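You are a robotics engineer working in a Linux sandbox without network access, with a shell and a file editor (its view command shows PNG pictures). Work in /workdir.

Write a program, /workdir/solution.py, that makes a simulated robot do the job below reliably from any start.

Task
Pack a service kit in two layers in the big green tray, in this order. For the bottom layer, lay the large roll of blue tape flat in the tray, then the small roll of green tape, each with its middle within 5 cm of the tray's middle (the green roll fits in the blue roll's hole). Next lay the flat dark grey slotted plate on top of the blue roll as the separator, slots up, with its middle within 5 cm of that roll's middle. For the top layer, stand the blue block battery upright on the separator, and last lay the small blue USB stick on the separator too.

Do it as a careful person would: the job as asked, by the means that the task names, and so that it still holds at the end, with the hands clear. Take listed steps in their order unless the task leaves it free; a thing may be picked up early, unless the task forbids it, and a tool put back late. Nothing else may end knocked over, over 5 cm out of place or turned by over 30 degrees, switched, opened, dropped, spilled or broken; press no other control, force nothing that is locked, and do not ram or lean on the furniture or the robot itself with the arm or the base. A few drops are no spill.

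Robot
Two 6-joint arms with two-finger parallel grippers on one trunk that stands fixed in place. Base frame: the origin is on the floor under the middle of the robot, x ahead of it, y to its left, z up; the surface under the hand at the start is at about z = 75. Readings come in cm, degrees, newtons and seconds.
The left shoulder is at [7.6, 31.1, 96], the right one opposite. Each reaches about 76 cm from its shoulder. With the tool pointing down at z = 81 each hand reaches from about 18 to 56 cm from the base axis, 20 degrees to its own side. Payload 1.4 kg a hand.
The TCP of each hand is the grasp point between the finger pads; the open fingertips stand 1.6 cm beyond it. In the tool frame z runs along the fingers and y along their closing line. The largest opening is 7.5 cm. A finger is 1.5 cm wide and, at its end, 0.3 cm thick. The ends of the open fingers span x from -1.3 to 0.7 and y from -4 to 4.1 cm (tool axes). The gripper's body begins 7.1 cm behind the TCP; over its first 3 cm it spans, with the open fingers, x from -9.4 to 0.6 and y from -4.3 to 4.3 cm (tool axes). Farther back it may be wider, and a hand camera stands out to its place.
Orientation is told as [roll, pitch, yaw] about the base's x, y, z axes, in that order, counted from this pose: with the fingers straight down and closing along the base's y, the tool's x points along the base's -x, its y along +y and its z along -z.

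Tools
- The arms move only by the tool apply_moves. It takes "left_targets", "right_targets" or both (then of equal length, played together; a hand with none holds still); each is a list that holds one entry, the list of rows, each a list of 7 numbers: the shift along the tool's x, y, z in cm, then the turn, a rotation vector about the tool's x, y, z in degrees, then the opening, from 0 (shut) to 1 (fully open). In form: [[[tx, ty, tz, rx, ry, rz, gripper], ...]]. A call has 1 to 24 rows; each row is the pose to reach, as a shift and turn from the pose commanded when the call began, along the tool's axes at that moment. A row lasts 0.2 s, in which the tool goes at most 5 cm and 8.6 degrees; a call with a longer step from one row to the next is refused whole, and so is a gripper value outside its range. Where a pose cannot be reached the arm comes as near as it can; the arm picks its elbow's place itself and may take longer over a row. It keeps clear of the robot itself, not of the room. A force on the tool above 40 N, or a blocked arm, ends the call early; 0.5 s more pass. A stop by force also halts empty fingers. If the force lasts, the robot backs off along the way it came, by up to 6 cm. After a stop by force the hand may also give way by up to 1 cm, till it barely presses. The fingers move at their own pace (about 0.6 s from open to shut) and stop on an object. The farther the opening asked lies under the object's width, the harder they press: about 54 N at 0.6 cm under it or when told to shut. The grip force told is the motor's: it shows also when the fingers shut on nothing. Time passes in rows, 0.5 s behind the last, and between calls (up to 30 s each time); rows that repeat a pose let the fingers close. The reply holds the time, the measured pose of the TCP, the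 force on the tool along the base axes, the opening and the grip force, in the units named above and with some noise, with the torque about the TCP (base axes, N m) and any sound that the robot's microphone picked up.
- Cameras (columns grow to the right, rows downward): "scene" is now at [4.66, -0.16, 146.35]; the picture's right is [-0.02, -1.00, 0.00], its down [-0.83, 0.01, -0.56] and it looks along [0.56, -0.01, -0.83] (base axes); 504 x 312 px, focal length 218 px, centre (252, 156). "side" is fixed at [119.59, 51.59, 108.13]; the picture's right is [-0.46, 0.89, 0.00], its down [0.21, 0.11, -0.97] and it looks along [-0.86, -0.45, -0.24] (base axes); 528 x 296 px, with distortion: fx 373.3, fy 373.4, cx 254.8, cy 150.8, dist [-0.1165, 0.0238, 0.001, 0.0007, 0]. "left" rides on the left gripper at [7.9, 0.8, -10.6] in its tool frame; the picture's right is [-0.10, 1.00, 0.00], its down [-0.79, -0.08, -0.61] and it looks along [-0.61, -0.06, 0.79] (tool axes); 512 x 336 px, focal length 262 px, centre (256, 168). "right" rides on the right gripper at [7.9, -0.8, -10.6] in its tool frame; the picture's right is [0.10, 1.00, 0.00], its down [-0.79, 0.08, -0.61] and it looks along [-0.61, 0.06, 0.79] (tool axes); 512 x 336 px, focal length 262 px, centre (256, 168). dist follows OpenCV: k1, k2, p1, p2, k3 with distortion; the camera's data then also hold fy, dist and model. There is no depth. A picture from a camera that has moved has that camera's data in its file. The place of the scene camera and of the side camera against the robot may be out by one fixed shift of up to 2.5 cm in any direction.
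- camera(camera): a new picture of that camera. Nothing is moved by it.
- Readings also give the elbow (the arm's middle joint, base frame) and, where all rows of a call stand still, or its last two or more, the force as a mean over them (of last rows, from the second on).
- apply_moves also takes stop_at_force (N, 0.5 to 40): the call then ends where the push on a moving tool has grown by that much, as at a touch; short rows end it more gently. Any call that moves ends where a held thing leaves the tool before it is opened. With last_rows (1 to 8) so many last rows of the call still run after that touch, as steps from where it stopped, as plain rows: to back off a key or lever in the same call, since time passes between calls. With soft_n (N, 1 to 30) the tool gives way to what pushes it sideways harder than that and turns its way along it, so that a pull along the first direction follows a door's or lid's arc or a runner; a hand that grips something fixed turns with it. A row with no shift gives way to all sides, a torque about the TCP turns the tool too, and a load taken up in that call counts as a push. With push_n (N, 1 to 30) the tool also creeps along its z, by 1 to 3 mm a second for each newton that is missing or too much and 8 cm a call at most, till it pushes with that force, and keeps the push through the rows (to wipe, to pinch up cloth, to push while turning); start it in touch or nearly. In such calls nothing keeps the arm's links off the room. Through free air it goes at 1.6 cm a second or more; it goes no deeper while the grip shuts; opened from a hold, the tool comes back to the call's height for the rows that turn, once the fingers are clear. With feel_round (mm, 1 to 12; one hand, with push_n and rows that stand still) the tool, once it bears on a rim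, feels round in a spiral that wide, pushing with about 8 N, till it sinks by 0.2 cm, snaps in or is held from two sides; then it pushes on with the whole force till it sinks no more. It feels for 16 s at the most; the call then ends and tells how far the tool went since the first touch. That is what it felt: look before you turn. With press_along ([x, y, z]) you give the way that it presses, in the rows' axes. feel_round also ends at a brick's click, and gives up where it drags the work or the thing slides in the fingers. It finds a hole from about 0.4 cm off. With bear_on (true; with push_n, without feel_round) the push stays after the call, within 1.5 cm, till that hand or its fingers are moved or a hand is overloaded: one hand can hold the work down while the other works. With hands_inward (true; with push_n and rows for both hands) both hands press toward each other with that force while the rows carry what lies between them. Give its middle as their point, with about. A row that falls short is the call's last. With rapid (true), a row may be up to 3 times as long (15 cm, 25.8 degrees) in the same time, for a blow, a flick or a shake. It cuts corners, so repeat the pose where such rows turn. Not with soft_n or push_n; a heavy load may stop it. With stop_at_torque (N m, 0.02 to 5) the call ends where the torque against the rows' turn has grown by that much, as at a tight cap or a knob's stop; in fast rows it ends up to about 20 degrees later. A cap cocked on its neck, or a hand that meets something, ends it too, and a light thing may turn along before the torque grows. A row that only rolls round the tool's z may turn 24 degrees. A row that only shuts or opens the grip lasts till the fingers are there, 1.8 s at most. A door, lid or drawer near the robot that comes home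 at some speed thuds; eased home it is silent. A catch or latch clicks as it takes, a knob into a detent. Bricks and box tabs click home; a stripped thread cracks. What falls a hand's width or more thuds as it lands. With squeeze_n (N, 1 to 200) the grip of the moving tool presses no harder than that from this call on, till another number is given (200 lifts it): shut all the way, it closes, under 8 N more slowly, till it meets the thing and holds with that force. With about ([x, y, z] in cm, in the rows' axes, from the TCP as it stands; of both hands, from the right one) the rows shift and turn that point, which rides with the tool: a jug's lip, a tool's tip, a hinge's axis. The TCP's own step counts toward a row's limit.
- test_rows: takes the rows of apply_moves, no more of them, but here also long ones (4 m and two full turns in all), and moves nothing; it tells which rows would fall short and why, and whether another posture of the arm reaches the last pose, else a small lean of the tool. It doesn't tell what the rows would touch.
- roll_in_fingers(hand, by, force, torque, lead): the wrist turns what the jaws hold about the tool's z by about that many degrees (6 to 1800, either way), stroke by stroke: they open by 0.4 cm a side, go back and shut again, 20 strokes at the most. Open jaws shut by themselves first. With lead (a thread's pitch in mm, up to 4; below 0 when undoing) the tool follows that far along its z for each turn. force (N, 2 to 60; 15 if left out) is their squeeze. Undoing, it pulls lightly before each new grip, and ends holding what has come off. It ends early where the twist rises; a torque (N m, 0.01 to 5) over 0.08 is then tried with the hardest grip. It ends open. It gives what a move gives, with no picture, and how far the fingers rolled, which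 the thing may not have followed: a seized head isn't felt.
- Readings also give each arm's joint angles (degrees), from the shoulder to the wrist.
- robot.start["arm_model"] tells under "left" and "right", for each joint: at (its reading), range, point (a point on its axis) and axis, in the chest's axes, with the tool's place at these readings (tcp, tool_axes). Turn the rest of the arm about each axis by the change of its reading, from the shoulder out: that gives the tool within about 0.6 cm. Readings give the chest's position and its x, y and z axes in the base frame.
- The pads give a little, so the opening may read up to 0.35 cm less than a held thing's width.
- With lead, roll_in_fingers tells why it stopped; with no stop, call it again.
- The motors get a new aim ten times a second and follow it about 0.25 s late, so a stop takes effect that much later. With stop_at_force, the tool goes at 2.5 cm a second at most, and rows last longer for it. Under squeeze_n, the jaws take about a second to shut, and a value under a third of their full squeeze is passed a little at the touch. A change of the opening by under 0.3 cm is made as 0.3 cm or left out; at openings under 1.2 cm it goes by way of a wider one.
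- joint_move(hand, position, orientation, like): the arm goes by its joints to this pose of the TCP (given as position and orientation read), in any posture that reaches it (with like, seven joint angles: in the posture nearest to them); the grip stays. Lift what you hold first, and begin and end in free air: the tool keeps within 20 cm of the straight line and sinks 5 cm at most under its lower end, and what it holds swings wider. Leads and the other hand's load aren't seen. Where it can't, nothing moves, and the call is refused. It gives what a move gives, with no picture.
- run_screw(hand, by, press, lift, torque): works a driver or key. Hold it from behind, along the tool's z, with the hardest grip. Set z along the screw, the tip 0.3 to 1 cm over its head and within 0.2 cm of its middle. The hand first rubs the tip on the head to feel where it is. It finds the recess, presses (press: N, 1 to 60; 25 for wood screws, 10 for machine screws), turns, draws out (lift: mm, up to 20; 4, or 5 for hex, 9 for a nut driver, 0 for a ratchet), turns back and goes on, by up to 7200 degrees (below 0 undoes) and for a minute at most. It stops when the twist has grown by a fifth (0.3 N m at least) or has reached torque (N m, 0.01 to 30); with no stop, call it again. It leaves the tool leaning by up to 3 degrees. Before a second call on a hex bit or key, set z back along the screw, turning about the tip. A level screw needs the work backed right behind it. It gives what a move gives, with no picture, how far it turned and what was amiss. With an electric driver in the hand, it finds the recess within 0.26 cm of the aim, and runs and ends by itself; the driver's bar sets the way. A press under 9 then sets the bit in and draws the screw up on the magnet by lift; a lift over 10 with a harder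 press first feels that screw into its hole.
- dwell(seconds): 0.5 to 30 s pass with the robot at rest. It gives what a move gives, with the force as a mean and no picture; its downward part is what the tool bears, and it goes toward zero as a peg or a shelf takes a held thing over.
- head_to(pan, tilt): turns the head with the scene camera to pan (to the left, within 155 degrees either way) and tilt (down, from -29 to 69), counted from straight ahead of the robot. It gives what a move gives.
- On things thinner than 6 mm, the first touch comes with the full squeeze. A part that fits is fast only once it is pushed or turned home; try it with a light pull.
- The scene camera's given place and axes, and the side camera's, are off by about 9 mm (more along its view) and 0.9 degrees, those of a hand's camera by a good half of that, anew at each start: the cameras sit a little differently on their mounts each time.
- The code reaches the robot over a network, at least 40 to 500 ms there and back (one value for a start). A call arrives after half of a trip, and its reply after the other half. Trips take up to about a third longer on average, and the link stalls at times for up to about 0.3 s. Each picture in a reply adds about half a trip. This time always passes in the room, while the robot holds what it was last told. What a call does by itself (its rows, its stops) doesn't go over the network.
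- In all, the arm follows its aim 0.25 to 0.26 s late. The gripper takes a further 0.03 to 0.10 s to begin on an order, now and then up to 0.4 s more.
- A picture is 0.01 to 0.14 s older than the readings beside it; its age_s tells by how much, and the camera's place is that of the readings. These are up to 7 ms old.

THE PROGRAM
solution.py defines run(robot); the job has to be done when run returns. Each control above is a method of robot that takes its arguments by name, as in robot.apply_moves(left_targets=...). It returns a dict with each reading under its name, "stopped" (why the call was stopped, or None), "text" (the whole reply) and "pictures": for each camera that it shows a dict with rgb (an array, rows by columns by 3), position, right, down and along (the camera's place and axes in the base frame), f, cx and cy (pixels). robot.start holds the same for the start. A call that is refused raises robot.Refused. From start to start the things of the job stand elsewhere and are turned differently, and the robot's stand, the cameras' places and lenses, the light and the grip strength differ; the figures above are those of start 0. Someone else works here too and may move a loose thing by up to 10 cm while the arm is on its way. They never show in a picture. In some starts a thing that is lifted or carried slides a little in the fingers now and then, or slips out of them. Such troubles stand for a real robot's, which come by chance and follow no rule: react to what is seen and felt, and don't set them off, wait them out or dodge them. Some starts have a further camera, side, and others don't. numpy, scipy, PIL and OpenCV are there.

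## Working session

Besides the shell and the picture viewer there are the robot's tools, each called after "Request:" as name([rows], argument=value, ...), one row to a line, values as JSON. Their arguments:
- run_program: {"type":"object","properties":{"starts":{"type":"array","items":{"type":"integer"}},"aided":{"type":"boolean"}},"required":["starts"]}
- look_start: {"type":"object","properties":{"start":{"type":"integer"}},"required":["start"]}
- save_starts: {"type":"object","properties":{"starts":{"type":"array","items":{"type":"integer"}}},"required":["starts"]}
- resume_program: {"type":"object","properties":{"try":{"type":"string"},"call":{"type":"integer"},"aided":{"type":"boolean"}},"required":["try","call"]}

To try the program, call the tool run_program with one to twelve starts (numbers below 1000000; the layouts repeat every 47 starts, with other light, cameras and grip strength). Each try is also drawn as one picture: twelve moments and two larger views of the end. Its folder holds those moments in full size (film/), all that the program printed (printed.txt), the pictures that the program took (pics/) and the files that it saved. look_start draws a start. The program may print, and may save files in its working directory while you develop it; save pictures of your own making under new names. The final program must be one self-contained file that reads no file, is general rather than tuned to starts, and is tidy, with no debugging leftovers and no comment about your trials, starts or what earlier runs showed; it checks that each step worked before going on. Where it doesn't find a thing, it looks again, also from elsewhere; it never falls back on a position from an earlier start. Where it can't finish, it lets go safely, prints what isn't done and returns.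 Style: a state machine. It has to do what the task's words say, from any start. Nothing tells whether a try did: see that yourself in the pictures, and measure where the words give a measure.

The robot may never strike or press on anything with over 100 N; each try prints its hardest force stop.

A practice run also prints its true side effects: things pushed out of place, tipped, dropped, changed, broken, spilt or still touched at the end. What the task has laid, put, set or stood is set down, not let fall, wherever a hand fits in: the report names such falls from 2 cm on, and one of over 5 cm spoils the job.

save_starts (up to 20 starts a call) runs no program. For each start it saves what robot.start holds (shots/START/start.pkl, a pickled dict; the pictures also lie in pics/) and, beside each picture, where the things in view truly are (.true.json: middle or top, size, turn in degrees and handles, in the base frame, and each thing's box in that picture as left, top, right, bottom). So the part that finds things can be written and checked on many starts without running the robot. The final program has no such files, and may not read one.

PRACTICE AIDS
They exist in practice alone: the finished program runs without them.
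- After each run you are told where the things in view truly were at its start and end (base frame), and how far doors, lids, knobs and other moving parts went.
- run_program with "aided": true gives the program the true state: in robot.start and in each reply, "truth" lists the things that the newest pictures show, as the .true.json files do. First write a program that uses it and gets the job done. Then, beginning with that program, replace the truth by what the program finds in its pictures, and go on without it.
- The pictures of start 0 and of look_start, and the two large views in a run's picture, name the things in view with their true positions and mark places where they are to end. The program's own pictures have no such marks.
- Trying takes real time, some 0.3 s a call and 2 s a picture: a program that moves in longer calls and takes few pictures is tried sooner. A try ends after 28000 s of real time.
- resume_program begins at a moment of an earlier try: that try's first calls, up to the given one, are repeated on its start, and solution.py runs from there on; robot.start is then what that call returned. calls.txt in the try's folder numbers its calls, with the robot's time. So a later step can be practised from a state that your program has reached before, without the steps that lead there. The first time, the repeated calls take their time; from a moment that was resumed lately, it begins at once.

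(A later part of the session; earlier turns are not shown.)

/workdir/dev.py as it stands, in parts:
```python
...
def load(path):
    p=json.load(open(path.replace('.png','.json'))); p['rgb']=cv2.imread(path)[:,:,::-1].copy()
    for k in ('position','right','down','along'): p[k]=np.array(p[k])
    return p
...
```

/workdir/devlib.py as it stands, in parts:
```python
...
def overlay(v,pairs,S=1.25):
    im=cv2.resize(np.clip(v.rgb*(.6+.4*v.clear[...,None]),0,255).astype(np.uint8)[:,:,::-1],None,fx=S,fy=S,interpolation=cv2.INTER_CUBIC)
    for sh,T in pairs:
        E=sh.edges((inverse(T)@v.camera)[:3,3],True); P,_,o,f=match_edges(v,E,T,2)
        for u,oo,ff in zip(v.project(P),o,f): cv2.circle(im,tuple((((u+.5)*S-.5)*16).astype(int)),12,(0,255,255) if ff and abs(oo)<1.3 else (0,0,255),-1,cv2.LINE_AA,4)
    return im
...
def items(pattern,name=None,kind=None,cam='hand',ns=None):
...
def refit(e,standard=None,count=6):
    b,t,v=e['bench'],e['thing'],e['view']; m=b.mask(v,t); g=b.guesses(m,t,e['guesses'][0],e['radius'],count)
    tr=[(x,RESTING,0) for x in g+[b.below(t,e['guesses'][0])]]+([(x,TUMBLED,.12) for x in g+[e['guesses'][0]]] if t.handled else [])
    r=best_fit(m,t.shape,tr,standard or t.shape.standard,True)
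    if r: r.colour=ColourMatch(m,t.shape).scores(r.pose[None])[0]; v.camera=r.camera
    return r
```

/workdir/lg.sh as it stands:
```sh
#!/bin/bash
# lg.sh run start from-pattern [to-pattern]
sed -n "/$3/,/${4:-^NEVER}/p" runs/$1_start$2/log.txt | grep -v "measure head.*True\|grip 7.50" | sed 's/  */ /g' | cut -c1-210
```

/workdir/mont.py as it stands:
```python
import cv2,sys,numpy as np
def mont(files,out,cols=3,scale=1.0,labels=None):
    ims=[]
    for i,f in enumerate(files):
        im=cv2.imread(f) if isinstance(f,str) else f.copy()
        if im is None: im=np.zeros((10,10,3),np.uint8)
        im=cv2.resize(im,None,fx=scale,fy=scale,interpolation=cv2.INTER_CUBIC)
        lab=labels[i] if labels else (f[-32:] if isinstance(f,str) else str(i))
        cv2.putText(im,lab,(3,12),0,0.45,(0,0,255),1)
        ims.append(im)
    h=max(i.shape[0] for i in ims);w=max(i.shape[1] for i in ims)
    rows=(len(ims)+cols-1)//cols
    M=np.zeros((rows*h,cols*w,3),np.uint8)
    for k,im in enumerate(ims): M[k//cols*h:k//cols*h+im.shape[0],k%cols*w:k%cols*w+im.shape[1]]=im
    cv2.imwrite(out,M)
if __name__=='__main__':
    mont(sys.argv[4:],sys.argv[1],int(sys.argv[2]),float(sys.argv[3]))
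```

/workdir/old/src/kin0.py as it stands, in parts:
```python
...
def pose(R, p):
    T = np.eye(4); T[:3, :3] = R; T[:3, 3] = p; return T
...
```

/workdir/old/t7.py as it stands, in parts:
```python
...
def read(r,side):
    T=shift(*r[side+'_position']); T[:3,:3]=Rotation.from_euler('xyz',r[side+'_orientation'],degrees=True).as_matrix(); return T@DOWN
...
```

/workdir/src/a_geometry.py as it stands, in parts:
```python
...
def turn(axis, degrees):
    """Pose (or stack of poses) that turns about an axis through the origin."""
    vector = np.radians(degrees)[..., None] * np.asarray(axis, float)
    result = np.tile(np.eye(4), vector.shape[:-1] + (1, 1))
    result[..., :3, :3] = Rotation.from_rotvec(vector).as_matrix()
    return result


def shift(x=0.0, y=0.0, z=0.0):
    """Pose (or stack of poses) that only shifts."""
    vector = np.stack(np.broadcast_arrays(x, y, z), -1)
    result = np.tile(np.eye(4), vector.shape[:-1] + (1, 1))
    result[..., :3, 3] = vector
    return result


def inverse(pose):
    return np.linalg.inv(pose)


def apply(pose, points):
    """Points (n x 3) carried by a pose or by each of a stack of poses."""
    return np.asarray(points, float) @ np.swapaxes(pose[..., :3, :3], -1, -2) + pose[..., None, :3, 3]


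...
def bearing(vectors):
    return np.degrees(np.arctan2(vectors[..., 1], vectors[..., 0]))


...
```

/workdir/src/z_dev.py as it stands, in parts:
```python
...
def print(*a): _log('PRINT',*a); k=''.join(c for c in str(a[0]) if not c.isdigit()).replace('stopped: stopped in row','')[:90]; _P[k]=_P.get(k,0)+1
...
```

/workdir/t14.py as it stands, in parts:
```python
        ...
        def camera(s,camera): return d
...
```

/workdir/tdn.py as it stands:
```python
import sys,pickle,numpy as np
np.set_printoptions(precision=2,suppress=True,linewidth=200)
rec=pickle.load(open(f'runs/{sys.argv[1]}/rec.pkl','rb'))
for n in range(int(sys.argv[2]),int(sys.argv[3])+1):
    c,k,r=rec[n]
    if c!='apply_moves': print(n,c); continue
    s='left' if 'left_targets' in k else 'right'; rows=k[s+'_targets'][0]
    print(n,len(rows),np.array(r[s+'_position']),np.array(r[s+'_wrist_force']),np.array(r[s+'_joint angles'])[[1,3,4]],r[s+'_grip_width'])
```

Request:
run_program(starts=[2,3,4,5,6,16,19,23,28,32,33,30], aided=true)

```text
start 2: the program ran to its end; ended at 505 s after 316 calls; force stops 0; side effects: none; picture: runs/011_start2/film.png
truly, at the start (base frame, cm): masking tape middle [71.8, 30.5, 76.2], turned -115.0 degrees; pass crate top [48.1, 3.7, 75.4], turned -8.0 degrees; insulating tape middle [43.3, 33.9, 75.9], turned 29.0 degrees; memory tray middle [42.8, -23.3, 75.5], turned 88.0 degrees; block battery middle [56.7, -35.1, 77.4], turned 127.0 degrees; usb stick middle [73.7, -20.7, 75.4], turned 179.0 degrees; pass tray middle [48.1, 3.7, 78.5], turned -8.0 degrees
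truly, at the end (base frame, cm): masking tape middle [47.5, 0.3, 76.6], turned -139.0 degrees; pass crate top [48.1, 3.7, 75.4], turned -8.0 degrees; insulating tape middle [47.8, 0.6, 76.3], turned -9.0 degrees; memory tray middle [48.1, -0.1, 78.4], turned -114.0 degrees; block battery middle [50.8, 2.1, 81.3], turned -143.0 degrees; usb stick middle [45.9, -0.6, 79.4], turned -113.0 degrees
truly, parts that move: parts scale tare button slides from 0 (shut) to 2 (open) mm: -0 at the start, -0 to -0 on the way, -0 at the end
1x slotted plate, grasp: it is no longer where it was

start 3: the program ran to its end; ended at 345 s after 224 calls; force stops 0; side effects: none; picture: runs/011_start3/film.png
truly, at the start (base frame, cm): masking tape middle [63.8, 45.2, 76.2], turned -76.0 degrees; pass crate top [50.1, 4.7, 75.4], turned 12.0 degrees; insulating tape middle [43.4, 34.0, 75.9], turned 26.0 degrees; memory tray middle [39.9, -37.8, 75.5], turned -157.0 degrees; block battery middle [54.1, -35.0, 77.4], turned -93.0 degrees; usb stick middle [75.4, -32.1, 75.4], turned 87.0 degrees; pass tray middle [50.1, 4.7, 78.5], turned 12.0 degrees; bench brush middle [65.0, -38.0, 76.7], turned -90.0 degrees
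truly, at the end (base frame, cm): masking tape middle [47.8, 3.1, 76.6], turned -125.0 degrees; pass crate top [50.1, 4.7, 75.4], turned 12.0 degrees; insulating tape middle [48.0, 3.6, 76.3], turned -13.0 degrees; memory tray middle [48.4, 3.1, 78.4], turned -171.0 degrees; block battery middle [49.6, 5.2, 81.3], turned -51.0 degrees; usb stick middle [49.0, -0.2, 78.9], turned -171.0 degrees
truly, parts that move: parts scale tare button slides from 0 (shut) to 2 (open) mm: -0 at the start, -0 to -0 on the way, -0 at the end

start 4: the program ran to its end; ended at 436 s after 288 calls; force stops 0; side effects: none; picture: runs/011_start4/film.png
truly, at the start (base frame, cm): masking tape middle [60.9, 39.4, 76.2], turned 88.0 degrees; pass crate top [51.0, 12.0, 75.4], turned 177.0 degrees; insulating tape middle [44.9, 48.3, 75.9], turned 2.0 degrees; memory tray middle [43.7, -30.5, 75.5], turned 163.0 degrees; block battery middle [63.8, -9.7, 77.4], turned -35.0 degrees; usb stick middle [74.5, -9.9, 75.4], turned 97.0 degrees; pass tray middle [51.0, 12.0, 78.5], turned 177.0 degrees
truly, at the end (base frame, cm): masking tape middle [49.3, 10.3, 76.6], turned 53.0 degrees; pass crate top [51.0, 12.0, 75.4], turned 177.0 degrees; insulating tape middle [49.1, 9.8, 76.3], turned -40.0 degrees; memory tray middle [49.7, 10.0, 78.4], turned -120.0 degrees; block battery middle [49.4, 13.2, 81.3], turned -30.0 degrees; usb stick middle [51.5, 7.6, 79.4], turned 149.0 degrees; bench brush middle [60.0, -33.0, 76.7], turned -90.0 degrees; lot book middle [60.5, -47.0, 75.3], turned -90.0 degrees
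truly, parts that move: parts scale tare button slides from 0 (shut) to 2 (open) mm: -0 at the start, -0 to -0 on the way, -0 at the end
1x blue roll, grasp: it is no longer where it was

start 5: the program ran to its end; ended at 439 s after 290 calls; force stops 0; side effects: none; picture: runs/011_start5/film.png
truly, at the start (base frame, cm): masking tape middle [57.9, 39.9, 76.2], turned -128.0 degrees; pass crate top [51.4, 10.5, 75.4], turned 178.0 degrees; insulating tape middle [37.9, 35.0, 75.9], turned 84.0 degrees; memory tray middle [41.4, -31.6, 75.5], turned 176.0 degrees; block battery middle [55.0, -28.3, 77.4], turned -157.0 degrees; usb stick middle [73.6, -16.6, 75.4], turned -21.0 degrees; pass tray middle [51.4, 10.5, 78.5], turned 178.0 degrees
truly, at the end (base frame, cm): masking tape middle [49.9, 8.7, 76.6], turned -160.0 degrees; pass crate top [51.4, 10.5, 75.4], turned 178.0 degrees; insulating tape middle [50.0, 9.2, 76.3], turned 52.0 degrees; memory tray middle [50.0, 8.5, 78.4], turned -122.0 degrees; block battery middle [52.2, 9.0, 81.3], turned -123.0 degrees; usb stick middle [47.0, 7.2, 79.4], turned 59.0 degrees
truly, parts that move: parts scale tare button slides from 0 (shut) to 2 (open) mm: -0 at the start, -0 to -0 on the way, -0 at the end
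1x battery, verify: it is not seen to lie as it should

start 6: the program ran to its end; ended at 423 s after 267 calls; force stops 0; side effects: none; picture: runs/011_start6/film.png
truly, at the start (base frame, cm): masking tape middle [56.3, 32.7, 76.2], turned -84.0 degrees; pass crate top [37.0, 5.0, 75.4], turned -90.0 degrees; insulating tape middle [35.0, 31.2, 75.9], turned 114.0 degrees; memory tray middle [38.6, -32.2, 75.5], turned -130.0 degrees; block battery middle [54.6, -12.8, 77.4], turned 103.0 degrees; usb stick middle [67.9, -16.3, 75.4], turned 87.0 degrees; pass tray middle [37.0, 5.0, 78.5], turned -90.0 degrees; bench brush middle [55.0, -38.0, 76.7], turned -90.0 degrees
truly, at the end (base frame, cm): masking tape middle [37.0, 5.5, 76.6], turned -128.0 degrees; pass crate top [37.0, 5.0, 75.4], turned -90.0 degrees; insulating tape middle [36.6, 5.3, 76.3], turned 69.0 degrees; memory tray middle [37.5, 4.2, 78.4], turned -137.0 degrees; block battery middle [38.4, 7.7, 81.3], turned 133.0 degrees; usb stick middle [38.5, 1.8, 79.4], turned 123.0 degrees; bench brush middle [55.0, -38.0, 76.7], turned -90.0 degrees; lot book middle [55.5, -52.0, 75.3], turned -90.0 degrees
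truly, parts that move: parts scale tare button slides from 0 (shut) to 2 (open) mm: -0 at the start, -0 to -0 on the way, -0 at the end

start 16: the program ran to its end; ended at 369 s after 243 calls; force stops 0; side effects: none; picture: runs/011_start16/film.png
truly, at the start (base frame, cm): masking tape middle [63.5, 31.4, 76.2], turned -71.0 degrees; pass crate top [43.5, 5.9, 75.4], turned -1.0 degrees; insulating tape middle [30.6, 37.5, 75.9], turned 9.0 degrees; memory tray middle [40.7, -36.7, 75.5], turned 136.0 degrees; block battery middle [51.3, -18.2, 77.4], turned -140.0 degrees; usb stick middle [66.2, -13.2, 75.4], turned -179.0 degrees; pass tray middle [43.5, 5.9, 78.5], turned -1.0 degrees
truly, at the end (base frame, cm): masking tape middle [45.1, 3.4, 76.6], turned -101.0 degrees; pass crate top [43.5, 5.9, 75.4], turned -1.0 degrees; insulating tape middle [44.9, 3.2, 76.3], turned -50.0 degrees; memory tray middle [45.5, 3.2, 78.4], turned -108.0 degrees; block battery middle [47.7, 4.0, 81.3], turned -107.0 degrees; usb stick middle [43.7, 3.0, 79.4], turned -108.0 degrees; bench brush middle [60.0, -38.0, 76.7], turned -90.0 degrees; lot book middle [60.5, -52.0, 75.3], turned -90.0 degrees
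truly, parts that move: parts scale tare button slides from 0 (shut) to 2 (open) mm: -0 at the start, -0 to -0 on the way, -0 at the end

start 19: the program ran to its end; ended at 632 s after 431 calls; force stops 0; side effects: none; picture: runs/011_start19/film.png
truly, at the start (base frame, cm): masking tape middle [56.5, 42.2, 76.2], turned -84.0 degrees; pass crate top [57.2, 10.0, 75.4], turned -12.0 degrees; insulating tape middle [39.1, 46.5, 75.9], turned -36.0 degrees; memory tray middle [41.1, -31.3, 75.5], turned 132.0 degrees; block battery middle [54.7, -12.5, 77.4], turned -174.0 degrees; usb stick middle [71.3, -13.5, 75.4], turned 134.0 degrees; pass tray middle [57.2, 10.0, 78.5], turned -12.0 degrees; bench brush middle [65.0, -33.0, 76.7], turned -90.0 degrees
truly, at the end (base frame, cm): masking tape middle [55.5, 8.5, 76.6], turned -139.0 degrees; pass crate top [57.2, 10.0, 75.4], turned -12.0 degrees; insulating tape middle [55.4, 8.3, 76.3], turned -67.0 degrees; memory tray middle [55.6, 8.2, 78.4], turned -132.0 degrees; block battery middle [56.4, 12.1, 81.3], turned -137.0 degrees; usb stick middle [59.1, 9.7, 79.4], turned -131.0 degrees
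truly, parts that move: parts scale tare button slides from 0 (shut) to 2 (open) mm: -0 at the start, -0 to -0 on the way, -0 at the end
1x green roll, grasp: it is no longer where it was | 1x green roll, set_down: it does not come to rest at the height of its place | 1x USB stick, grasp: the right arm does not reach there | 1x USB stick, verify: it is not seen to lie as it should

start 23: the program ran to its end; ended at 2532 s after 1550 calls; force stops 0; side effects: block battery tipped; pass crate was pushed out of place; picture: runs/011_start23/film.png
truly, at the start (base frame, cm): masking tape middle [56.6, 38.5, 76.2], turned 90.0 degrees; pass crate top [47.0, 10.0, 75.4], turned -90.0 degrees; insulating tape middle [41.7, 49.9, 75.9], turned -111.0 degrees; memory tray middle [43.8, -27.5, 75.5], turned 94.0 degrees; block battery middle [54.6, -16.6, 77.4], turned -146.0 degrees; usb stick middle [68.1, -6.8, 75.4], turned 150.0 degrees; pass tray middle [47.0, 10.0, 78.5], turned -90.0 degrees
truly, at the end (base frame, cm): masking tape middle [33.8, 10.5, 76.6], turned 43.0 degrees; pass crate top [35.1, 12.5, 75.4], turned -90.0 degrees; insulating tape middle [34.0, 11.0, 76.3], turned -173.0 degrees; memory tray middle [34.2, 10.4, 78.4], turned 30.0 degrees; block battery middle [34.5, 16.9, 79.8], turned -149.0 degrees; usb stick middle [35.6, 9.2, 79.4], turned -151.0 degrees; pass tray middle [35.1, 12.5, 78.5], turned -90.0 degrees
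truly, parts that move: parts scale tare button slides from 0 (shut) to 2 (open) mm: -0 at the start, -0 to -0 on the way, -0 at the end
2x USB stick, inspect: it is not to be found | 1x USB stick, inspect: the left arm   (left hand): the arm was blocked (forearm on the robot' | 1x USB stick, grasp: it is no longer where it was | 2x USB stick, set_down: the slotted plate is not where it was | 1x USB stick, carry: the right arm does not reach there | 1x USB stick, plan: there is no way to get at it | 1x USB stick, survey: the right arm   (right hand): the arm was blocked; the commanded pose i | 1x USB stick, grasp: the fingers did not get hold of it | 1x Not done: the battery is not packed.

start 28: the program ran to its end; ended at 334 s after 224 calls; force stops 0; side effects: none; picture: runs/011_start28/film.png
truly, at the start (base frame, cm): masking tape middle [57.6, 29.5, 76.2], turned 27.0 degrees; pass crate top [46.3, -4.2, 75.4], turned 1.0 degrees; insulating tape middle [36.6, 31.5, 75.9], turned 27.0 degrees; memory tray middle [40.8, -44.8, 75.5], turned -136.0 degrees; block battery middle [53.8, -23.1, 77.4], turned -117.0 degrees; usb stick middle [62.2, -24.4, 75.4], turned 37.0 degrees; pass tray middle [46.3, -4.2, 78.5], turned 1.0 degrees; bench brush middle [60.0, -43.0, 76.7], turned -90.0 degrees
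truly, at the end (base frame, cm): masking tape middle [47.3, -4.3, 76.6], turned 0.0 degrees; pass crate top [46.3, -4.2, 75.4], turned 1.0 degrees; insulating tape middle [47.7, -4.1, 76.3], turned -46.0 degrees; memory tray middle [47.0, -4.2, 78.4], turned -148.0 degrees; block battery middle [50.6, -4.0, 81.3], turned -147.0 degrees; usb stick middle [47.6, -1.7, 79.4], turned 32.0 degrees; bench brush middle [60.0, -43.0, 76.7], turned -90.0 degrees; lot book middle [60.5, -57.0, 75.3], turned -90.0 degrees
truly, parts that move: parts scale tare button slides from 0 (shut) to 2 (open) mm: -0 at the start, -0 to -0 on the way, -0 at the end

start 32: the program ran to its end; ended at 346 s after 228 calls; force stops 0; side effects: none; picture: runs/011_start32/film.png
truly, at the start (base frame, cm): masking tape middle [53.7, 43.6, 76.2], turned 136.0 degrees; pass crate top [42.0, 9.7, 75.4], turned 1.0 degrees; insulating tape middle [36.6, 40.5, 75.9], turned 1.0 degrees; memory tray middle [35.9, -43.8, 75.5], turned -167.0 degrees; block battery middle [44.8, -17.8, 77.4], turned 92.0 degrees; usb stick middle [71.0, -10.0, 75.4], turned 45.0 degrees; pass tray middle [42.0, 9.7, 78.5], turned 1.0 degrees; bench brush middle [60.0, -38.0, 76.7], turned -90.0 degrees
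truly, at the end (base frame, cm): masking tape middle [40.7, 7.5, 76.6], turned 78.0 degrees; pass crate top [42.0, 9.7, 75.4], turned 1.0 degrees; insulating tape middle [40.4, 7.2, 76.3], turned -47.0 degrees; memory tray middle [40.7, 7.1, 78.4], turned -114.0 degrees; block battery middle [42.8, 8.1, 81.3], turned 157.0 degrees; usb stick middle [39.0, 7.4, 79.4], turned 67.0 degrees; bench brush middle [60.0, -38.0, 76.7], turned -90.0 degrees; lot book middle [60.5, -52.0, 75.3], turned -90.0 degrees; pass tray middle [42.0, 9.7, 78.5], turned 1.0 degrees
truly, parts that move: parts scale tare button slides from 0 (shut) to 2 (open) mm: -0 at the start, -0 to -0 on the way, -0 at the end
1x green roll, grasp: it is no longer where it was

start 33: the program ran to its end; ended at 394 s after 237 calls; force stops 0; side effects: none; picture: runs/011_start33/film.png
truly, at the start (base frame, cm): masking tape middle [54.8, 36.8, 76.2], turned 109.0 degrees; pass crate top [42.0, 5.0, 75.4], turned -90.0 degrees; insulating tape middle [40.5, 32.7, 75.9], turned -73.0 degrees; memory tray middle [36.1, -35.2, 75.5], turned 150.0 degrees; block battery middle [54.6, -18.3, 77.4], turned -126.0 degrees; usb stick middle [65.5, -16.7, 75.4], turned 85.0 degrees; pass tray middle [42.0, 5.0, 78.5], turned -90.0 degrees; bench brush middle [60.0, -38.0, 76.7], turned -90.0 degrees
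truly, at the end (base frame, cm): masking tape middle [42.0, 5.3, 76.6], turned 71.0 degrees; pass crate top [42.0, 5.0, 75.4], turned -90.0 degrees; insulating tape middle [41.6, 5.2, 76.3], turned -103.0 degrees; memory tray middle [41.6, 4.8, 78.4], turned -136.0 degrees; block battery middle [42.8, 8.5, 81.3], turned -135.0 degrees; usb stick middle [42.9, 2.3, 79.4], turned 131.0 degrees; bench brush middle [60.0, -38.0, 76.7], turned -90.0 degrees; lot book middle [60.5, -52.0, 75.3], turned -90.0 degrees
1x battery, grasp: the fingers did not get hold of it

start 30: the program ran to its end; ended at 308 s after 225 calls; force stops 0; side effects: none; picture: runs/011_start30/film.png
truly, at the start (base frame, cm): masking tape middle [56.7, 34.0, 76.2], turned -177.0 degrees; pass crate top [45.6, 8.0, 75.4], turned -8.0 degrees; insulating tape middle [31.1, 42.3, 75.9], turned -169.0 degrees; memory tray middle [40.4, -34.9, 75.5], turned -103.0 degrees; block battery middle [52.8, -12.2, 77.4], turned 9.0 degrees; usb stick middle [65.8, -25.5, 75.4], turned 53.0 degrees; pass tray middle [45.6, 8.0, 78.5], turned -8.0 degrees
truly, at the end (base frame, cm): masking tape middle [43.6, 6.3, 76.6], turned 145.0 degrees; pass crate top [45.6, 8.0, 75.4], turned -8.0 degrees; insulating tape middle [43.2, 6.1, 76.3], turned 139.0 degrees; memory tray middle [44.1, 5.8, 78.4], turned -122.0 degrees; block battery middle [44.3, 9.5, 81.3], turned 59.0 degrees; usb stick middle [46.6, 6.5, 79.4], turned 57.0 degrees; bench brush middle [60.0, -38.0, 76.7], turned -90.0 degrees; lot book middle [60.5, -52.0, 75.3], turned -90.0 degrees
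truly, parts that move: parts scale tare button slides from 0 (shut) to 2 (open) mm: -0 at the start, -0 to -0 on the way, -0 at the end
```

```bash
cd /workdir && f() { grep -v "INSPECT\|SURVEY\|RECOVER\|head\|PLAN\|CARRY\|SET_DOWN\|GRASP\|VERIFY"; }; echo == 3; ./lg.sh 011 3 "GRASP USB" | f | head -18; ./lg.sh 011 3 "PLAN USB" | grep plan; echo == 5; ./lg.sh 011 5 "SET_DOWN battery" "INSPECT USB" | f | head -18; echo == 33; ./lg.sh 011 33 "PLAN battery" "CARRY batt" | f | head -18
```

```text
== 3
[183] confirm USB stick True 1.00/1.0/0.93/0 [ 72.28 -30.71 75.45] yaw 79 tilt 0 ERR [-0.02 0.39 0.05] yaw 2 truetilt 0
[184] settle [-0.1 -0.04 -0.09]
[185] settle [ 0.05 -0.05 0.02]
[189] touch [ 0.18 -0.03 0.01 0.03 0.03 -0.04]
[190] grip 0.00 5.68
[196] heldfit 0.83/0.9/0.82/0 d [-0.43 -0.49 0.6 -0.08 0.1 -0.13] [48.74 1.6 82.79] yaw -169 tilt 1 ERR [-0.26 0.1 -0.01] yaw 3 truetilt 2
[196] measure hand slotted plate True 0.74/0.5/0.48/2 [48.46 1.85 78.4 ] yaw 10 tilt 0 ERR [ 0.06 -1.25 0. ] yaw -179 truetilt 0
[201] settle [ 0.03 -0.04 0.22]
[203] heldfit 0.89/0.9/0.84/0 d [ 0.15 0.1 -0.23 0.03 -0.06 0.02] [48.75 0.1 80.35] yaw -170 tilt 0 ERR [-0.05 -0.2 -0.45] yaw 2 truetilt 1
[203] measure hand slotted plate False none [48.46 1.85 78.4 ]
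[207] settle [-0. 0.06 0.04]
[215] touch [-0.13 -0.2 0.19 0.06 0.02 -0.55]
[216] grip 7.28 7.28
[217] settle [0.47 0.24 1.92]
[222] measure hand slotted plate True 0.68/0.7/0.60/1 [48.6 2.22 78.4 ] yaw 10 tilt 0 ERR [ 0.2 -0.88 0. ] yaw -179 truetilt 0
[222] measure hand battery True 0.94/1.0/0.84/0 [49.4 4.69 81.3 ] yaw 126 tilt 0 ERR [-0.2 -0.51 -0. ] yaw 177 truetilt 0
[222] measure hand USB stick True 0.93/1.0/0.88/0 [48.89 -0.82 79.35] yaw -170 tilt 0 ERR [-0.11 -0.62 0.45] yaw 1 truetilt 27
[224] FINISH USB stick
[179] plan right cost 4.34 lean 45.00 w 5.80 open 7.50 skew 0.00 q [ 1.83 73.26 45.37 16.02 101.36 8.63] [ 27.72 54.57 68.91 38.66 48.85 -67.75] place [ 0. -1.75 0.95]
== 5
[172] heldfit 0.88/0.5/0.74/0 d [ 0.16 0.22 0.14 0.2 0.32 -0.06] [52.71 9.4 84.3 ] yaw 57 tilt 0 ERR [ 0.11 0.6 -0.1 ] yaw 179 truetilt 0
[172] measure hand slotted plate True 0.97/0.6/0.51/1 [50.17 9.09 78.4 ] yaw 57 tilt 0 ERR [0.17 0.59 0. ] yaw 179 truetilt 0
[177] settle [ 0.03 -0.01 0.14]
[179] heldfit 0.97/0.5/0.71/0 d [-0.21 -0.12 -0.21 -0.02 -0.06 0.03] [52.41 9.37 82.4 ] yaw 57 tilt 0 ERR [0.11 0.57 0. ] yaw 179 truetilt 0
[179] measure hand slotted plate True 0.97/0.6/0.54/0 [50.15 9.02 78.4 ] yaw 57 tilt 0 ERR [0.15 0.52 0. ] yaw 179 truetilt 0
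[183] settle [ 0.01 -0.02 -0.02]
[186] touch [ 0.12 -0.16 0.05 -0.05 0.03 0.18]
[187] grip 3.27 3.28
[188] settle [0.05 0.03 0.9 ]
[193] measure hand slotted plate True 0.90/0.9/0.81/0 [50.24 8.79 78.4 ] yaw 57 tilt 0 ERR [0.24 0.29 0. ] yaw 179 truetilt 0
[193] measure hand battery True 0.79/1.0/0.99/0 [53.44 9.94 80.2 ] yaw -58 tilt 90 ERR [ 1.24 0.94 -1.1 ] yaw 65 truetilt 0
[193] PRINT battery, verify: it is not seen to lie as it should
[199] measure hand battery True 0.97/1.0/0.86/0 [52. 8.77 81.3 ] yaw -123 tilt 0 ERR [-0.2 -0.23 0. ] yaw 0 truetilt 0
== 33
[141] plan right cost 5.30 lean 20.00 w 1.70 open 5.50 skew 36.00 q [ 11.43 57.68 61.55 55.7 70.05 -76.11] [46. 54.93 58.65 46.09 90.51 2.75] place [3. 1.75 2.9 ]
[145] confirm battery True 1.00/1.0/0.93/1 [ 54.42 -18.44 77.4 ] yaw 54 tilt 0 ERR [-0.18 -0.14 -0. ] yaw 180 truetilt 0
[148] settle [ 0.03 -0. -0. ]
[150] settle [-0.15 -0.01 -0.07]
[151] grip 0.00 2.85
[152] grip 5.50 5.54
[152] PRINT battery, grasp: the fingers did not get hold of it
[160] measure hand battery True 1.00/1.0/0.91/0 [ 54.35 -18.29 77.4 ] yaw 54 tilt 0 ERR [-0.15 0.01 0. ] yaw 179 truetilt 0
[160] plan right cost 5.29 lean 35.00 w 1.70 open 3.00 skew 0.00 q [ 8.83 44.6 90.61 18.19 66.18 -38.62] [46.36 42.85 85.22 16.62 92.1 3.63] place [3. 1.75 2.9 ]
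[164] confirm battery True 0.98/0.9/0.90/0 [ 54.39 -18.33 77.4 ] yaw 52 tilt 0 ERR [-0.11 -0.03 -0. ] yaw 177 truetilt 0
[165] settle [ 0.16 -0.13 0. ]
[166] settle [-0.04 0.04 -0.09]
[167] grip 0.00 1.68
```

```bash
cd /workdir && f() { grep -v "INSPECT\|SURVEY\|RECOVER\|head\|PLAN\|CARRY\|SET_DOWN\|GRASP\|VERIFY"; }; ./lg.sh 011 23 "INSPECT USB" | f | grep -v "stick False" | head -40; ./lg.sh 011 23 "INSPECT USB" | grep "stick False" | head -50 | sed 's/measure hand USB stick False none//' | tr '\n' ' '
```

```text
[512] PRINT USB stick, inspect: it is not to be found
[613] STOP stopped in row 21 (left hand): the arm was blocked (forearm on the robot's body); the commanded pose is now the measured one [7.78, 3.78, 89.22] [20.98, -73.75, 98.76] 7.50 7.48
[613] PRINT USB stick, inspect: the left arm stopped: stopped in row 21 (left hand): the arm was blocked (forearm on the robot's body); the commanded pose is now the measured one
[744] measure hand USB stick True 0.90/1.0/0.90/1 [15.49 32.09 75.45] yaw -90 tilt 0 ERR [-52.61 38.89 0.05] yaw 120 truetilt 0
[744] plan left cost 10.81 lean 25.00 w 5.80 open 7.50 skew 0.00 q [ -5.61 28.46 140.46 39.02 91.75 -6.37] [ 44.41 48.05 86.21 41.82 113.44 -107.94] place [1.5 2.8 0.95]
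[749] PRINT USB stick, grasp: it is no longer where it was
[1016] measure hand USB stick True 1.00/0.8/0.66/0 [68.19 -7.88 75.45] yaw -30 tilt 0 ERR [ 0.09 -1.08 0.05] yaw -180 truetilt 0
[1075] PRINT USB stick, inspect: it is not to be found
[1350] measure hand USB stick True 1.00/1.0/0.89/0 [68.15 -7.02 75.45] yaw 150 tilt 0 ERR [ 0.05 -0.22 0.05] yaw 0 truetilt 0
[1353] measure hand USB stick True 1.00/1.0/0.98/0 [68.18 -6.85 75.45] yaw 150 tilt 0 ERR [ 0.08 -0.05 0.05] yaw 0 truetilt 0
[1355] plan right cost 7.73 lean 50.00 w 1.76 open 6.57 skew 24.00 q [ 23.3 81.97 30.84 21.99 111.13 20.75] [43.2 44.6 97.04 -9.88 99.23 9.58] place [-0. 1.75 0.95]
[1359] confirm USB stick True none [68.18 -6.85 75.45] yaw 150 tilt 0 ERR [ 0.08 -0.05 0.05] yaw 0 truetilt 0
[1364] settle [-0.24 -0.12 -1.98]
[1369] settle [-0.23 -0.08 -2.54]
[1389] touch [-0.46 1.25 -0.1 0.05 0. 0.16]
[1390] grip 0.00 1.70
[1395] heldfit none
[1395] measure hand slotted plate False none [45.87 7.76 78.4 ]
[1395] PRINT USB stick, set_down: the slotted plate is not where it was
[1401] heldfit none
[1401] measure hand slotted plate False none [45.87 7.76 78.4 ]
[1401] PRINT USB stick, set_down: the slotted plate is not where it was
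[1402] PRINT USB stick, carry: the right arm does not reach there
[1411] touch [-11.04 7.13 0.09 0.13 0.33 3.03]
[1412] grip 3.30 3.28
[1413] settle [-2.69 -2.71 4.29]
[1427] measure hand USB stick True 0.95/1.0/0.97/0 [57.74 4.66 75.45] yaw -162 tilt 0 ERR [-0.16 0.26 0.05] yaw 1 truetilt 0
[1427] PRINT USB stick, plan: there is no way to get at it
[1431] STOP stopped in row 24 (right hand): the arm was blocked; the commanded pose is now the measured one [18.64, 40.65, 89.91] [52.63, -43.8, 78.1] 7.50 7.50
[1431] PRINT USB stick, survey: the right arm stopped: stopped in row 24 (right hand): the arm was blocked; the commanded pose is now the measured one
[1440] measure hand USB stick True 1.00/1.0/0.97/0 [57.99 4.59 75.45] yaw -161 tilt 0 ERR [0.09 0.19 0.05] yaw 2 truetilt 0
[1441] plan left cost 5.85 lean 30.00 w 1.76 open 6.57 skew 24.00 q [25.99 72.65 41.07 41.06 99.84 17.41] [ 36.84 25.7 116.77 25.07 115.37 56.4 ] place [ 3. -1.75 0.95]
[1446] confirm USB stick True none [57.99 4.59 75.45] yaw -161 tilt 0 ERR [0.09 0.19 0.05] yaw 2 truetilt 0
[1452] settle [ 0.84 -24.04 -3.31]
[1457] settle [ -0.09 -24.11 -3.12]
[1483] touch [-0.34 -2.21 -0.31 1.68 21.26 0.34]
[1484] grip 0.00 0.00
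[1485] grip 6.57 6.50
[1485] PRINT USB stick, grasp: the fingers did not get hold of it
[1510] measure hand USB stick True 1.00/1.0/0.93/0 [58.14 4.81 75.45] yaw -162 tilt 0 ERR [0.24 0.41 0.05] yaw 1 truetilt 0
[174]  [ 79.76 -33.48 75.45] [178]  [48. 10. 79.35] [181]  [48. 18. 75.85] [184]  [56. 6. 75.85] [188]  [36. 10. 75.85] [192]  [36. 2. 75.85] [195]  [36. 18. 75.85] [198]  [56. -2. 75.85] [201]  [64. 10. 75.45] [204]  [64. 18. 75.45] [207]  [36. 26. 75.85] [211]  [ 48. -10. 75.85] [215]  [48. 30. 75.45] [219]  [ 40. -10. 75.85] [222]  [32. -6. 75.85] [226]  [56. 30. 75.45] [229]  [68. 2. 75.45] [232]  [64. -6. 75.45] [235]  [64. 26. 75.45] [238]  [40. 34. 75.45] [242]  [16. 10. 75.45] [245]  [16. 18. 75.45] [248]  [16. -2. 75.45] [251]  [16. 26. 75.45] [255]  [16. 34. 75.45] [261]  [ 16. -18. 75.45] [268]  [44. 54. 75.45] [273]  [16. 42. 75.45] [278]  [32. 54. 75.45] [284]  [ 16. -26. 75.45] [290]  [20. 50. 75.45] [297]  [ 16. -34. 75.45] [302]  [20. 58. 75.45] [307]  [72. 18. 75.45] [311]  [ 32. -14. 75.45] [317]  [ 52. -18. 75.45] [322]  [32. 34. 75.45] [327]  [ 64. -14. 75.45] [333]  [72. 26. 75.45] [338]  [ 16. -42. 75.45] [342]  [24. 30. 75.45] [348]  [44. 42. 75.45] [352]  [ 36. -22. 75.45] [356]  [ 44. -54. 75.45] [360]  [80. 18. 75.45] [364]  [72. 34. 75.45] [368]  [ 32. -54. 75.45] [372]  [32. 42. 75.45] [376]  [24. 38. 75.45] [381]  [64. 42. 75.45] 
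```

```bash
cd /workdir && cat > /tmp/a.py <<'E'
exec(open('devlib.py').read())
ims=[];labs=[]
for pat,ns,name in (('011_start3',[196,222],'slotted plate'),('011_start5',[193],'battery'),('011_start23',[232,327,1019,1353],'USB stick')):
    for e in items(pat,name,'rest',ns=ns):
        r=refit(e); T=r.pose if r else e['true']
        ims.append(overlay(e['view'],[(e['thing'].shape,T)],1.25)); labs.append(e['tag']+(f' {r.support:.2f} {r.seen:.1f} {r.colour:.2f}' if r else ''))
e=list(items('011_start23',cam='head',ns=range(165,175)))[-1]; ims.append(overlay(e['view'],[],4)[200:620,700:1340]); labs.append('head')
mont(ims,'v/a.png',2,1,labs)
E
python3 /tmp/a.py; python3 -c "
import pickle
rec=pickle.load(open('runs/011_start23/rec.pkl','rb'))
import collections
for n,(c,k,r) in enumerate(rec):
    if c=='apply_moves' and isinstance(r,dict):
        t=r['text']
        for l in t.split('\n'):
            if any(w in l for w in ('short','reach','limit')): print(n,l[:260])
" | head -12
```

```text
249 left hand out of reach, approached as far as the arm can: row 6 (row 6: the arm would meet the robot's body; short by 1.7 cm and 2.0 degrees)
252 left hand out of reach, approached as far as the arm can: row 17 (row 17: the arm would meet the robot's body; short by 0.3 cm and 6.0 degrees)
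253 left hand out of reach, approached as far as the arm can: row 1 (row 1: the arm would meet the robot's body; short by 0.3 cm and 7.0 degrees)
256 left hand out of reach, approached as far as the arm can: row 21 (row 21: the arm would meet the robot's body; short by 0.1 cm and 3.0 degrees)
257 left hand out of reach, approached as far as the arm can: row 1 (row 1: the arm would meet the robot's body; short by 0.1 cm and 7.0 degrees)
264 left hand out of reach, approached as far as the arm can: row 4 (row 4: joint 6 at its end (1 is at the shoulder); short by 0.4 cm and 2.0 degrees)
265 left hand out of reach, approached as far as the arm can: row 1 (row 1: the arm would meet the robot's body; short by 0.8 cm and 7.0 degrees)
269 left hand out of reach, approached as far as the arm can: row 14 (row 14: joint 6 at its end (1 is at the shoulder); short by 1.4 cm and 5.0 degrees)
270 left hand out of reach, approached as far as the arm can: row 1 (row 1: joint 6 at its end (1 is at the shoulder); short by 1.6 cm and 6.0 degrees)
274 left hand out of reach, approached as far as the arm can: row 19 (row 19: joint 4, 6 at its end (1 is at the shoulder); short by 0.4 cm and 5.0 degrees)
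275 left hand out of reach, approached as far as the arm can: row 1 (row 1: joint 4, 6 at its end (1 is at the shoulder); short by 0.5 cm and 7.0 degrees)
279 left hand out of reach, approached as far as the arm can: row 13 (row 13: joint 4, 6 at its end (1 is at the shoulder); short by 0.7 cm and 4.0 degrees)Traceback (most recent call last):
  File "<string>", line 9, in <module>
    if any(w in l for w in ('short','reach','limit')): print(n,l[:260])
                                                       ~~~~~^^^^^^^^^^^
BrokenPipeError: [Errno 32] Broken pipe
```

View /workdir/v/a.png

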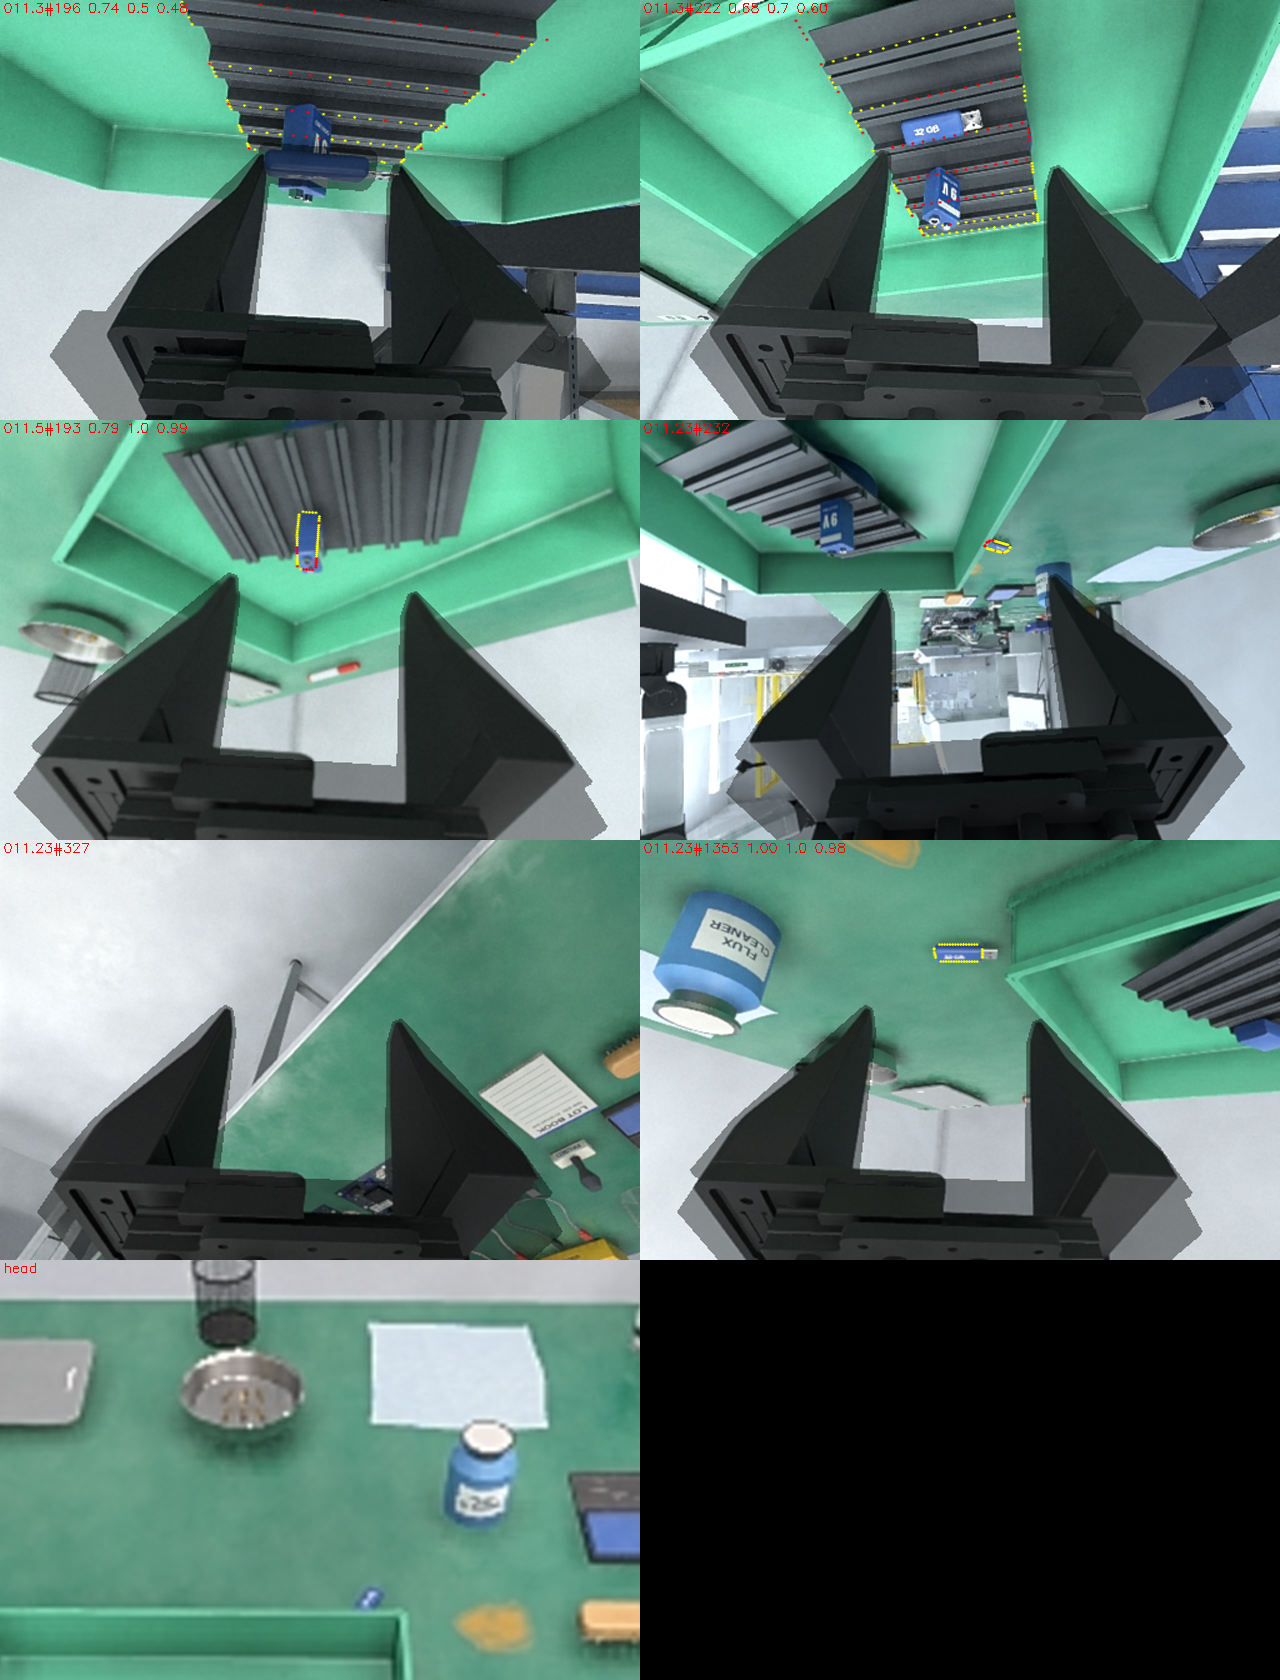

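```bash
cd /workdir && python3 tdn.py 011_start23 1356 1393 | awk 'NR<16 || NR%3==0' ; cat > /tmp/a.py <<'E'
exec(open('devlib.py').read())
e=list(items('011_start23',ns=[1359]))[0]; T=e['tool']; print(T[:3,3]); t=e['truth']['green tray']; P=shift(*t['centre'])@turn(Z,t['yaw']); print(P[:3,3],e['bench'].tray.pose[:3,3],bearing(e['bench'].tray.pose[:3,0]))
rim=np.vstack([np.linspace([62.35,-10.35,82],[62.35,-2.35,82],5),np.linspace([62.35,-10.35,82],[54.35,-10.35,82],5)])
print(apply(inverse(shift(z=0.5)@T),rim)); print('cam',e['view'].camera[:3,3])
import collections
for d in sorted(glob.glob('runs/011*')+glob.glob('runs/009*')):
    rec=pickle.load(open(d+'/rec.pkl','rb')); L=[(n,l) for n,(c,k,r) in enumerate(rec) if c=='apply_moves' and isinstance(r,dict) for l in r['text'].split('\n') if 'out of reach' in l]
    if L: print(d,len(L),L[0][0],L[0][1][-110:], L[-1][0])
E
python3 /tmp/a.py; ls runs | head -20 | tr '\n' ' '; cat exp1.py | head -30
```

```text
1356 14 [69.59 -8.46 87.83] [-0.4  0.2  2.3] [78.2 13.3 40.9] 6.56
1357 8 [69.69 -8.41 87.51] [5.8 2.6 4.4] [81.5  7.5 43.2] 6.56
1358 dwell
1359 camera
1360 6 [68.61 -8.07 80.64] [15.   7.5  3.7] [86.6  9.9 41. ] 6.56
1361 3 [68.73 -7.91 79.76] [25.4 12.6  4.6] [88.   9.3 40. ] 6.56
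1362 3 [69.14 -7.69 79.73] [17.   7.9  1.1] [88.5  9.1 38.5] 6.56
1363 2 [69.39 -7.63 79.84] [17.6  9.   2.5] [88.2  9.6 37.5] 6.56
1364 2 [69.39 -7.63 79.84] [17.9 10.   2.2] [88.2  9.6 37.5] 6.56
1365 3 [69.43 -7.66 79.58] [19.6  9.6  3.9] [88.7  9.3 37.3] 6.56
1366 2 [69.53 -7.63 79.63] [18.   9.4  2.3] [88.5  9.7 36.8] 6.56
1367 2 [69.52 -7.63 79.62] [16.6  9.6  2.3] [88.5  9.7 36.8] 6.56
1368 2 [69.35 -7.65 79.21] [24.3 12.2  4.4] [89.1  9.2 37.2] 6.56
1369 2 [69.38 -7.67 79.3 ] [21.3 10.9  2.2] [89.1  9.1 37.2] 6.56
1370 1 [69.33 -7.65 79.1 ] [23.1 13.   2.3] [89.4  8.9 37.2] 6.56
1373 1 [69.27 -7.64 78.82] [23.8 12.3  3.6] [89.6  8.9 37.2] 6.56
1376 1 [69.34 -7.74 78.3 ] [16.2  8.5  1.9] [89.7  9.9 36.1] 6.56
1379 1 [69.23 -7.7  77.98] [21.8 11.9  2.3] [90.4  9.1 36.5] 6.56
1382 1 [69.09 -7.79 77.37] [23.4 12.6  3.6] [91.   8.9 36.6] 6.56
1385 1 [69.25 -7.73 77.05] [20.4 10.7  1.6] [91.2  9.4 35.4] 6.56
1388 1 [69.13 -7.82 76.43] [23.  11.6  3.2] [92.   9.  35.5] 6.56
1391 15 [69.5  -7.63 80.59] [6.6 3.5 2. ] [86.3 12.1 36.6] 1.7
[68.71 -8.66 85.07]
[47.  10.  78.5] [46.79  9.71 78.5 ] 89.67006959637365
[[ 6.79 -2.2  -2.26]
 [ 6.88 -0.21 -2.45]
 [ 6.96  1.78 -2.63]
 [ 7.05  3.77 -2.81]
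 [ 7.13  5.76 -2.99]
 [ 6.79 -2.2  -2.26]
 [ 8.1  -2.4  -3.76]
 [ 9.42 -2.59 -5.26]
 [10.73 -2.78 -6.75]
 [12.04 -2.98 -8.25]]
cam [54.83 -7.87 86.15]
runs/009_start6 1 194 hed as far as the arm can: row 8 (row 8: the arm would meet the robot's body; short by 0.9 cm and 0.0 degrees) 194
runs/011_start16 1 47 hed as far as the arm can: row 6 (row 6: the arm would meet the robot's body; short by 0.8 cm and 1.0 degrees) 47
runs/011_start23 291 249 hed as far as the arm can: row 6 (row 6: the arm would meet the robot's body; short by 1.7 cm and 2.0 degrees) 1496
003_start0 004_start1 004_start11 004_start22 004_start3 004_start4 004_start5 004_start6 004_start7 005_start0 005_start1 006_start0 006_start1 006_start2 006_start7 007_start2 007_start4 008_start0 008_start1 008_start10 
def _exp(self):
    b=self.bench; self.survey(); self.thing=b.plate; self.spots=[b.plate.pose]; self.inspect(); arm=self.arm
    self.thing=th=b.stick; t=_TR['USB stick']; self.spots=[shift(*t['centre'])]; self.inspect()
    for mode in ('press','hook'):
        c=th.pose[:3,3]+th.pose[:3,:3]@STICK.middle; out=unit((c-arm.base)*[1,1,0])
        tip=c+Z*.45 if mode=='press' else c+out*(abs(out@th.pose[:3,:3])@STICK.half+.9)-Z*.45
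        lean,roll=grid(np.arange(0,63,2.5),(0,-30,30,-60,60,-90,90))
        T=shift(*tip)@hand_pose(bearing(out),lean)@turn(Z,roll)@shift(z=-1.48)
        cost=tool_costs(b,arm,T,0.,th)+lean/30; k=cost.argmin(); _log('tug',mode,lean[k],roll[k],cost[k]); T=T[k]
        arm.opening=0; arm.travel(shift(z=2.5)@T,b.safe_height); arm.settle(shift(z=.5 if mode=='press' else 1.3)@T); arm.touch_down(T)
        for i in range(4):
            arm.trace((shift(*(-1.5*out))@arm.aim)[None],.6); _log('   moved',(arm.tool-T)[:3,3],_REC[-1][2]['right_wrist_force'])
        arm.view(); _log(_TR['USB stick'])
        arm.glide(shift(z=4)@arm.tool); self.spots=[shift(*_TR['USB stick']['centre'])]; self.inspect()
Job.run=_exp
```

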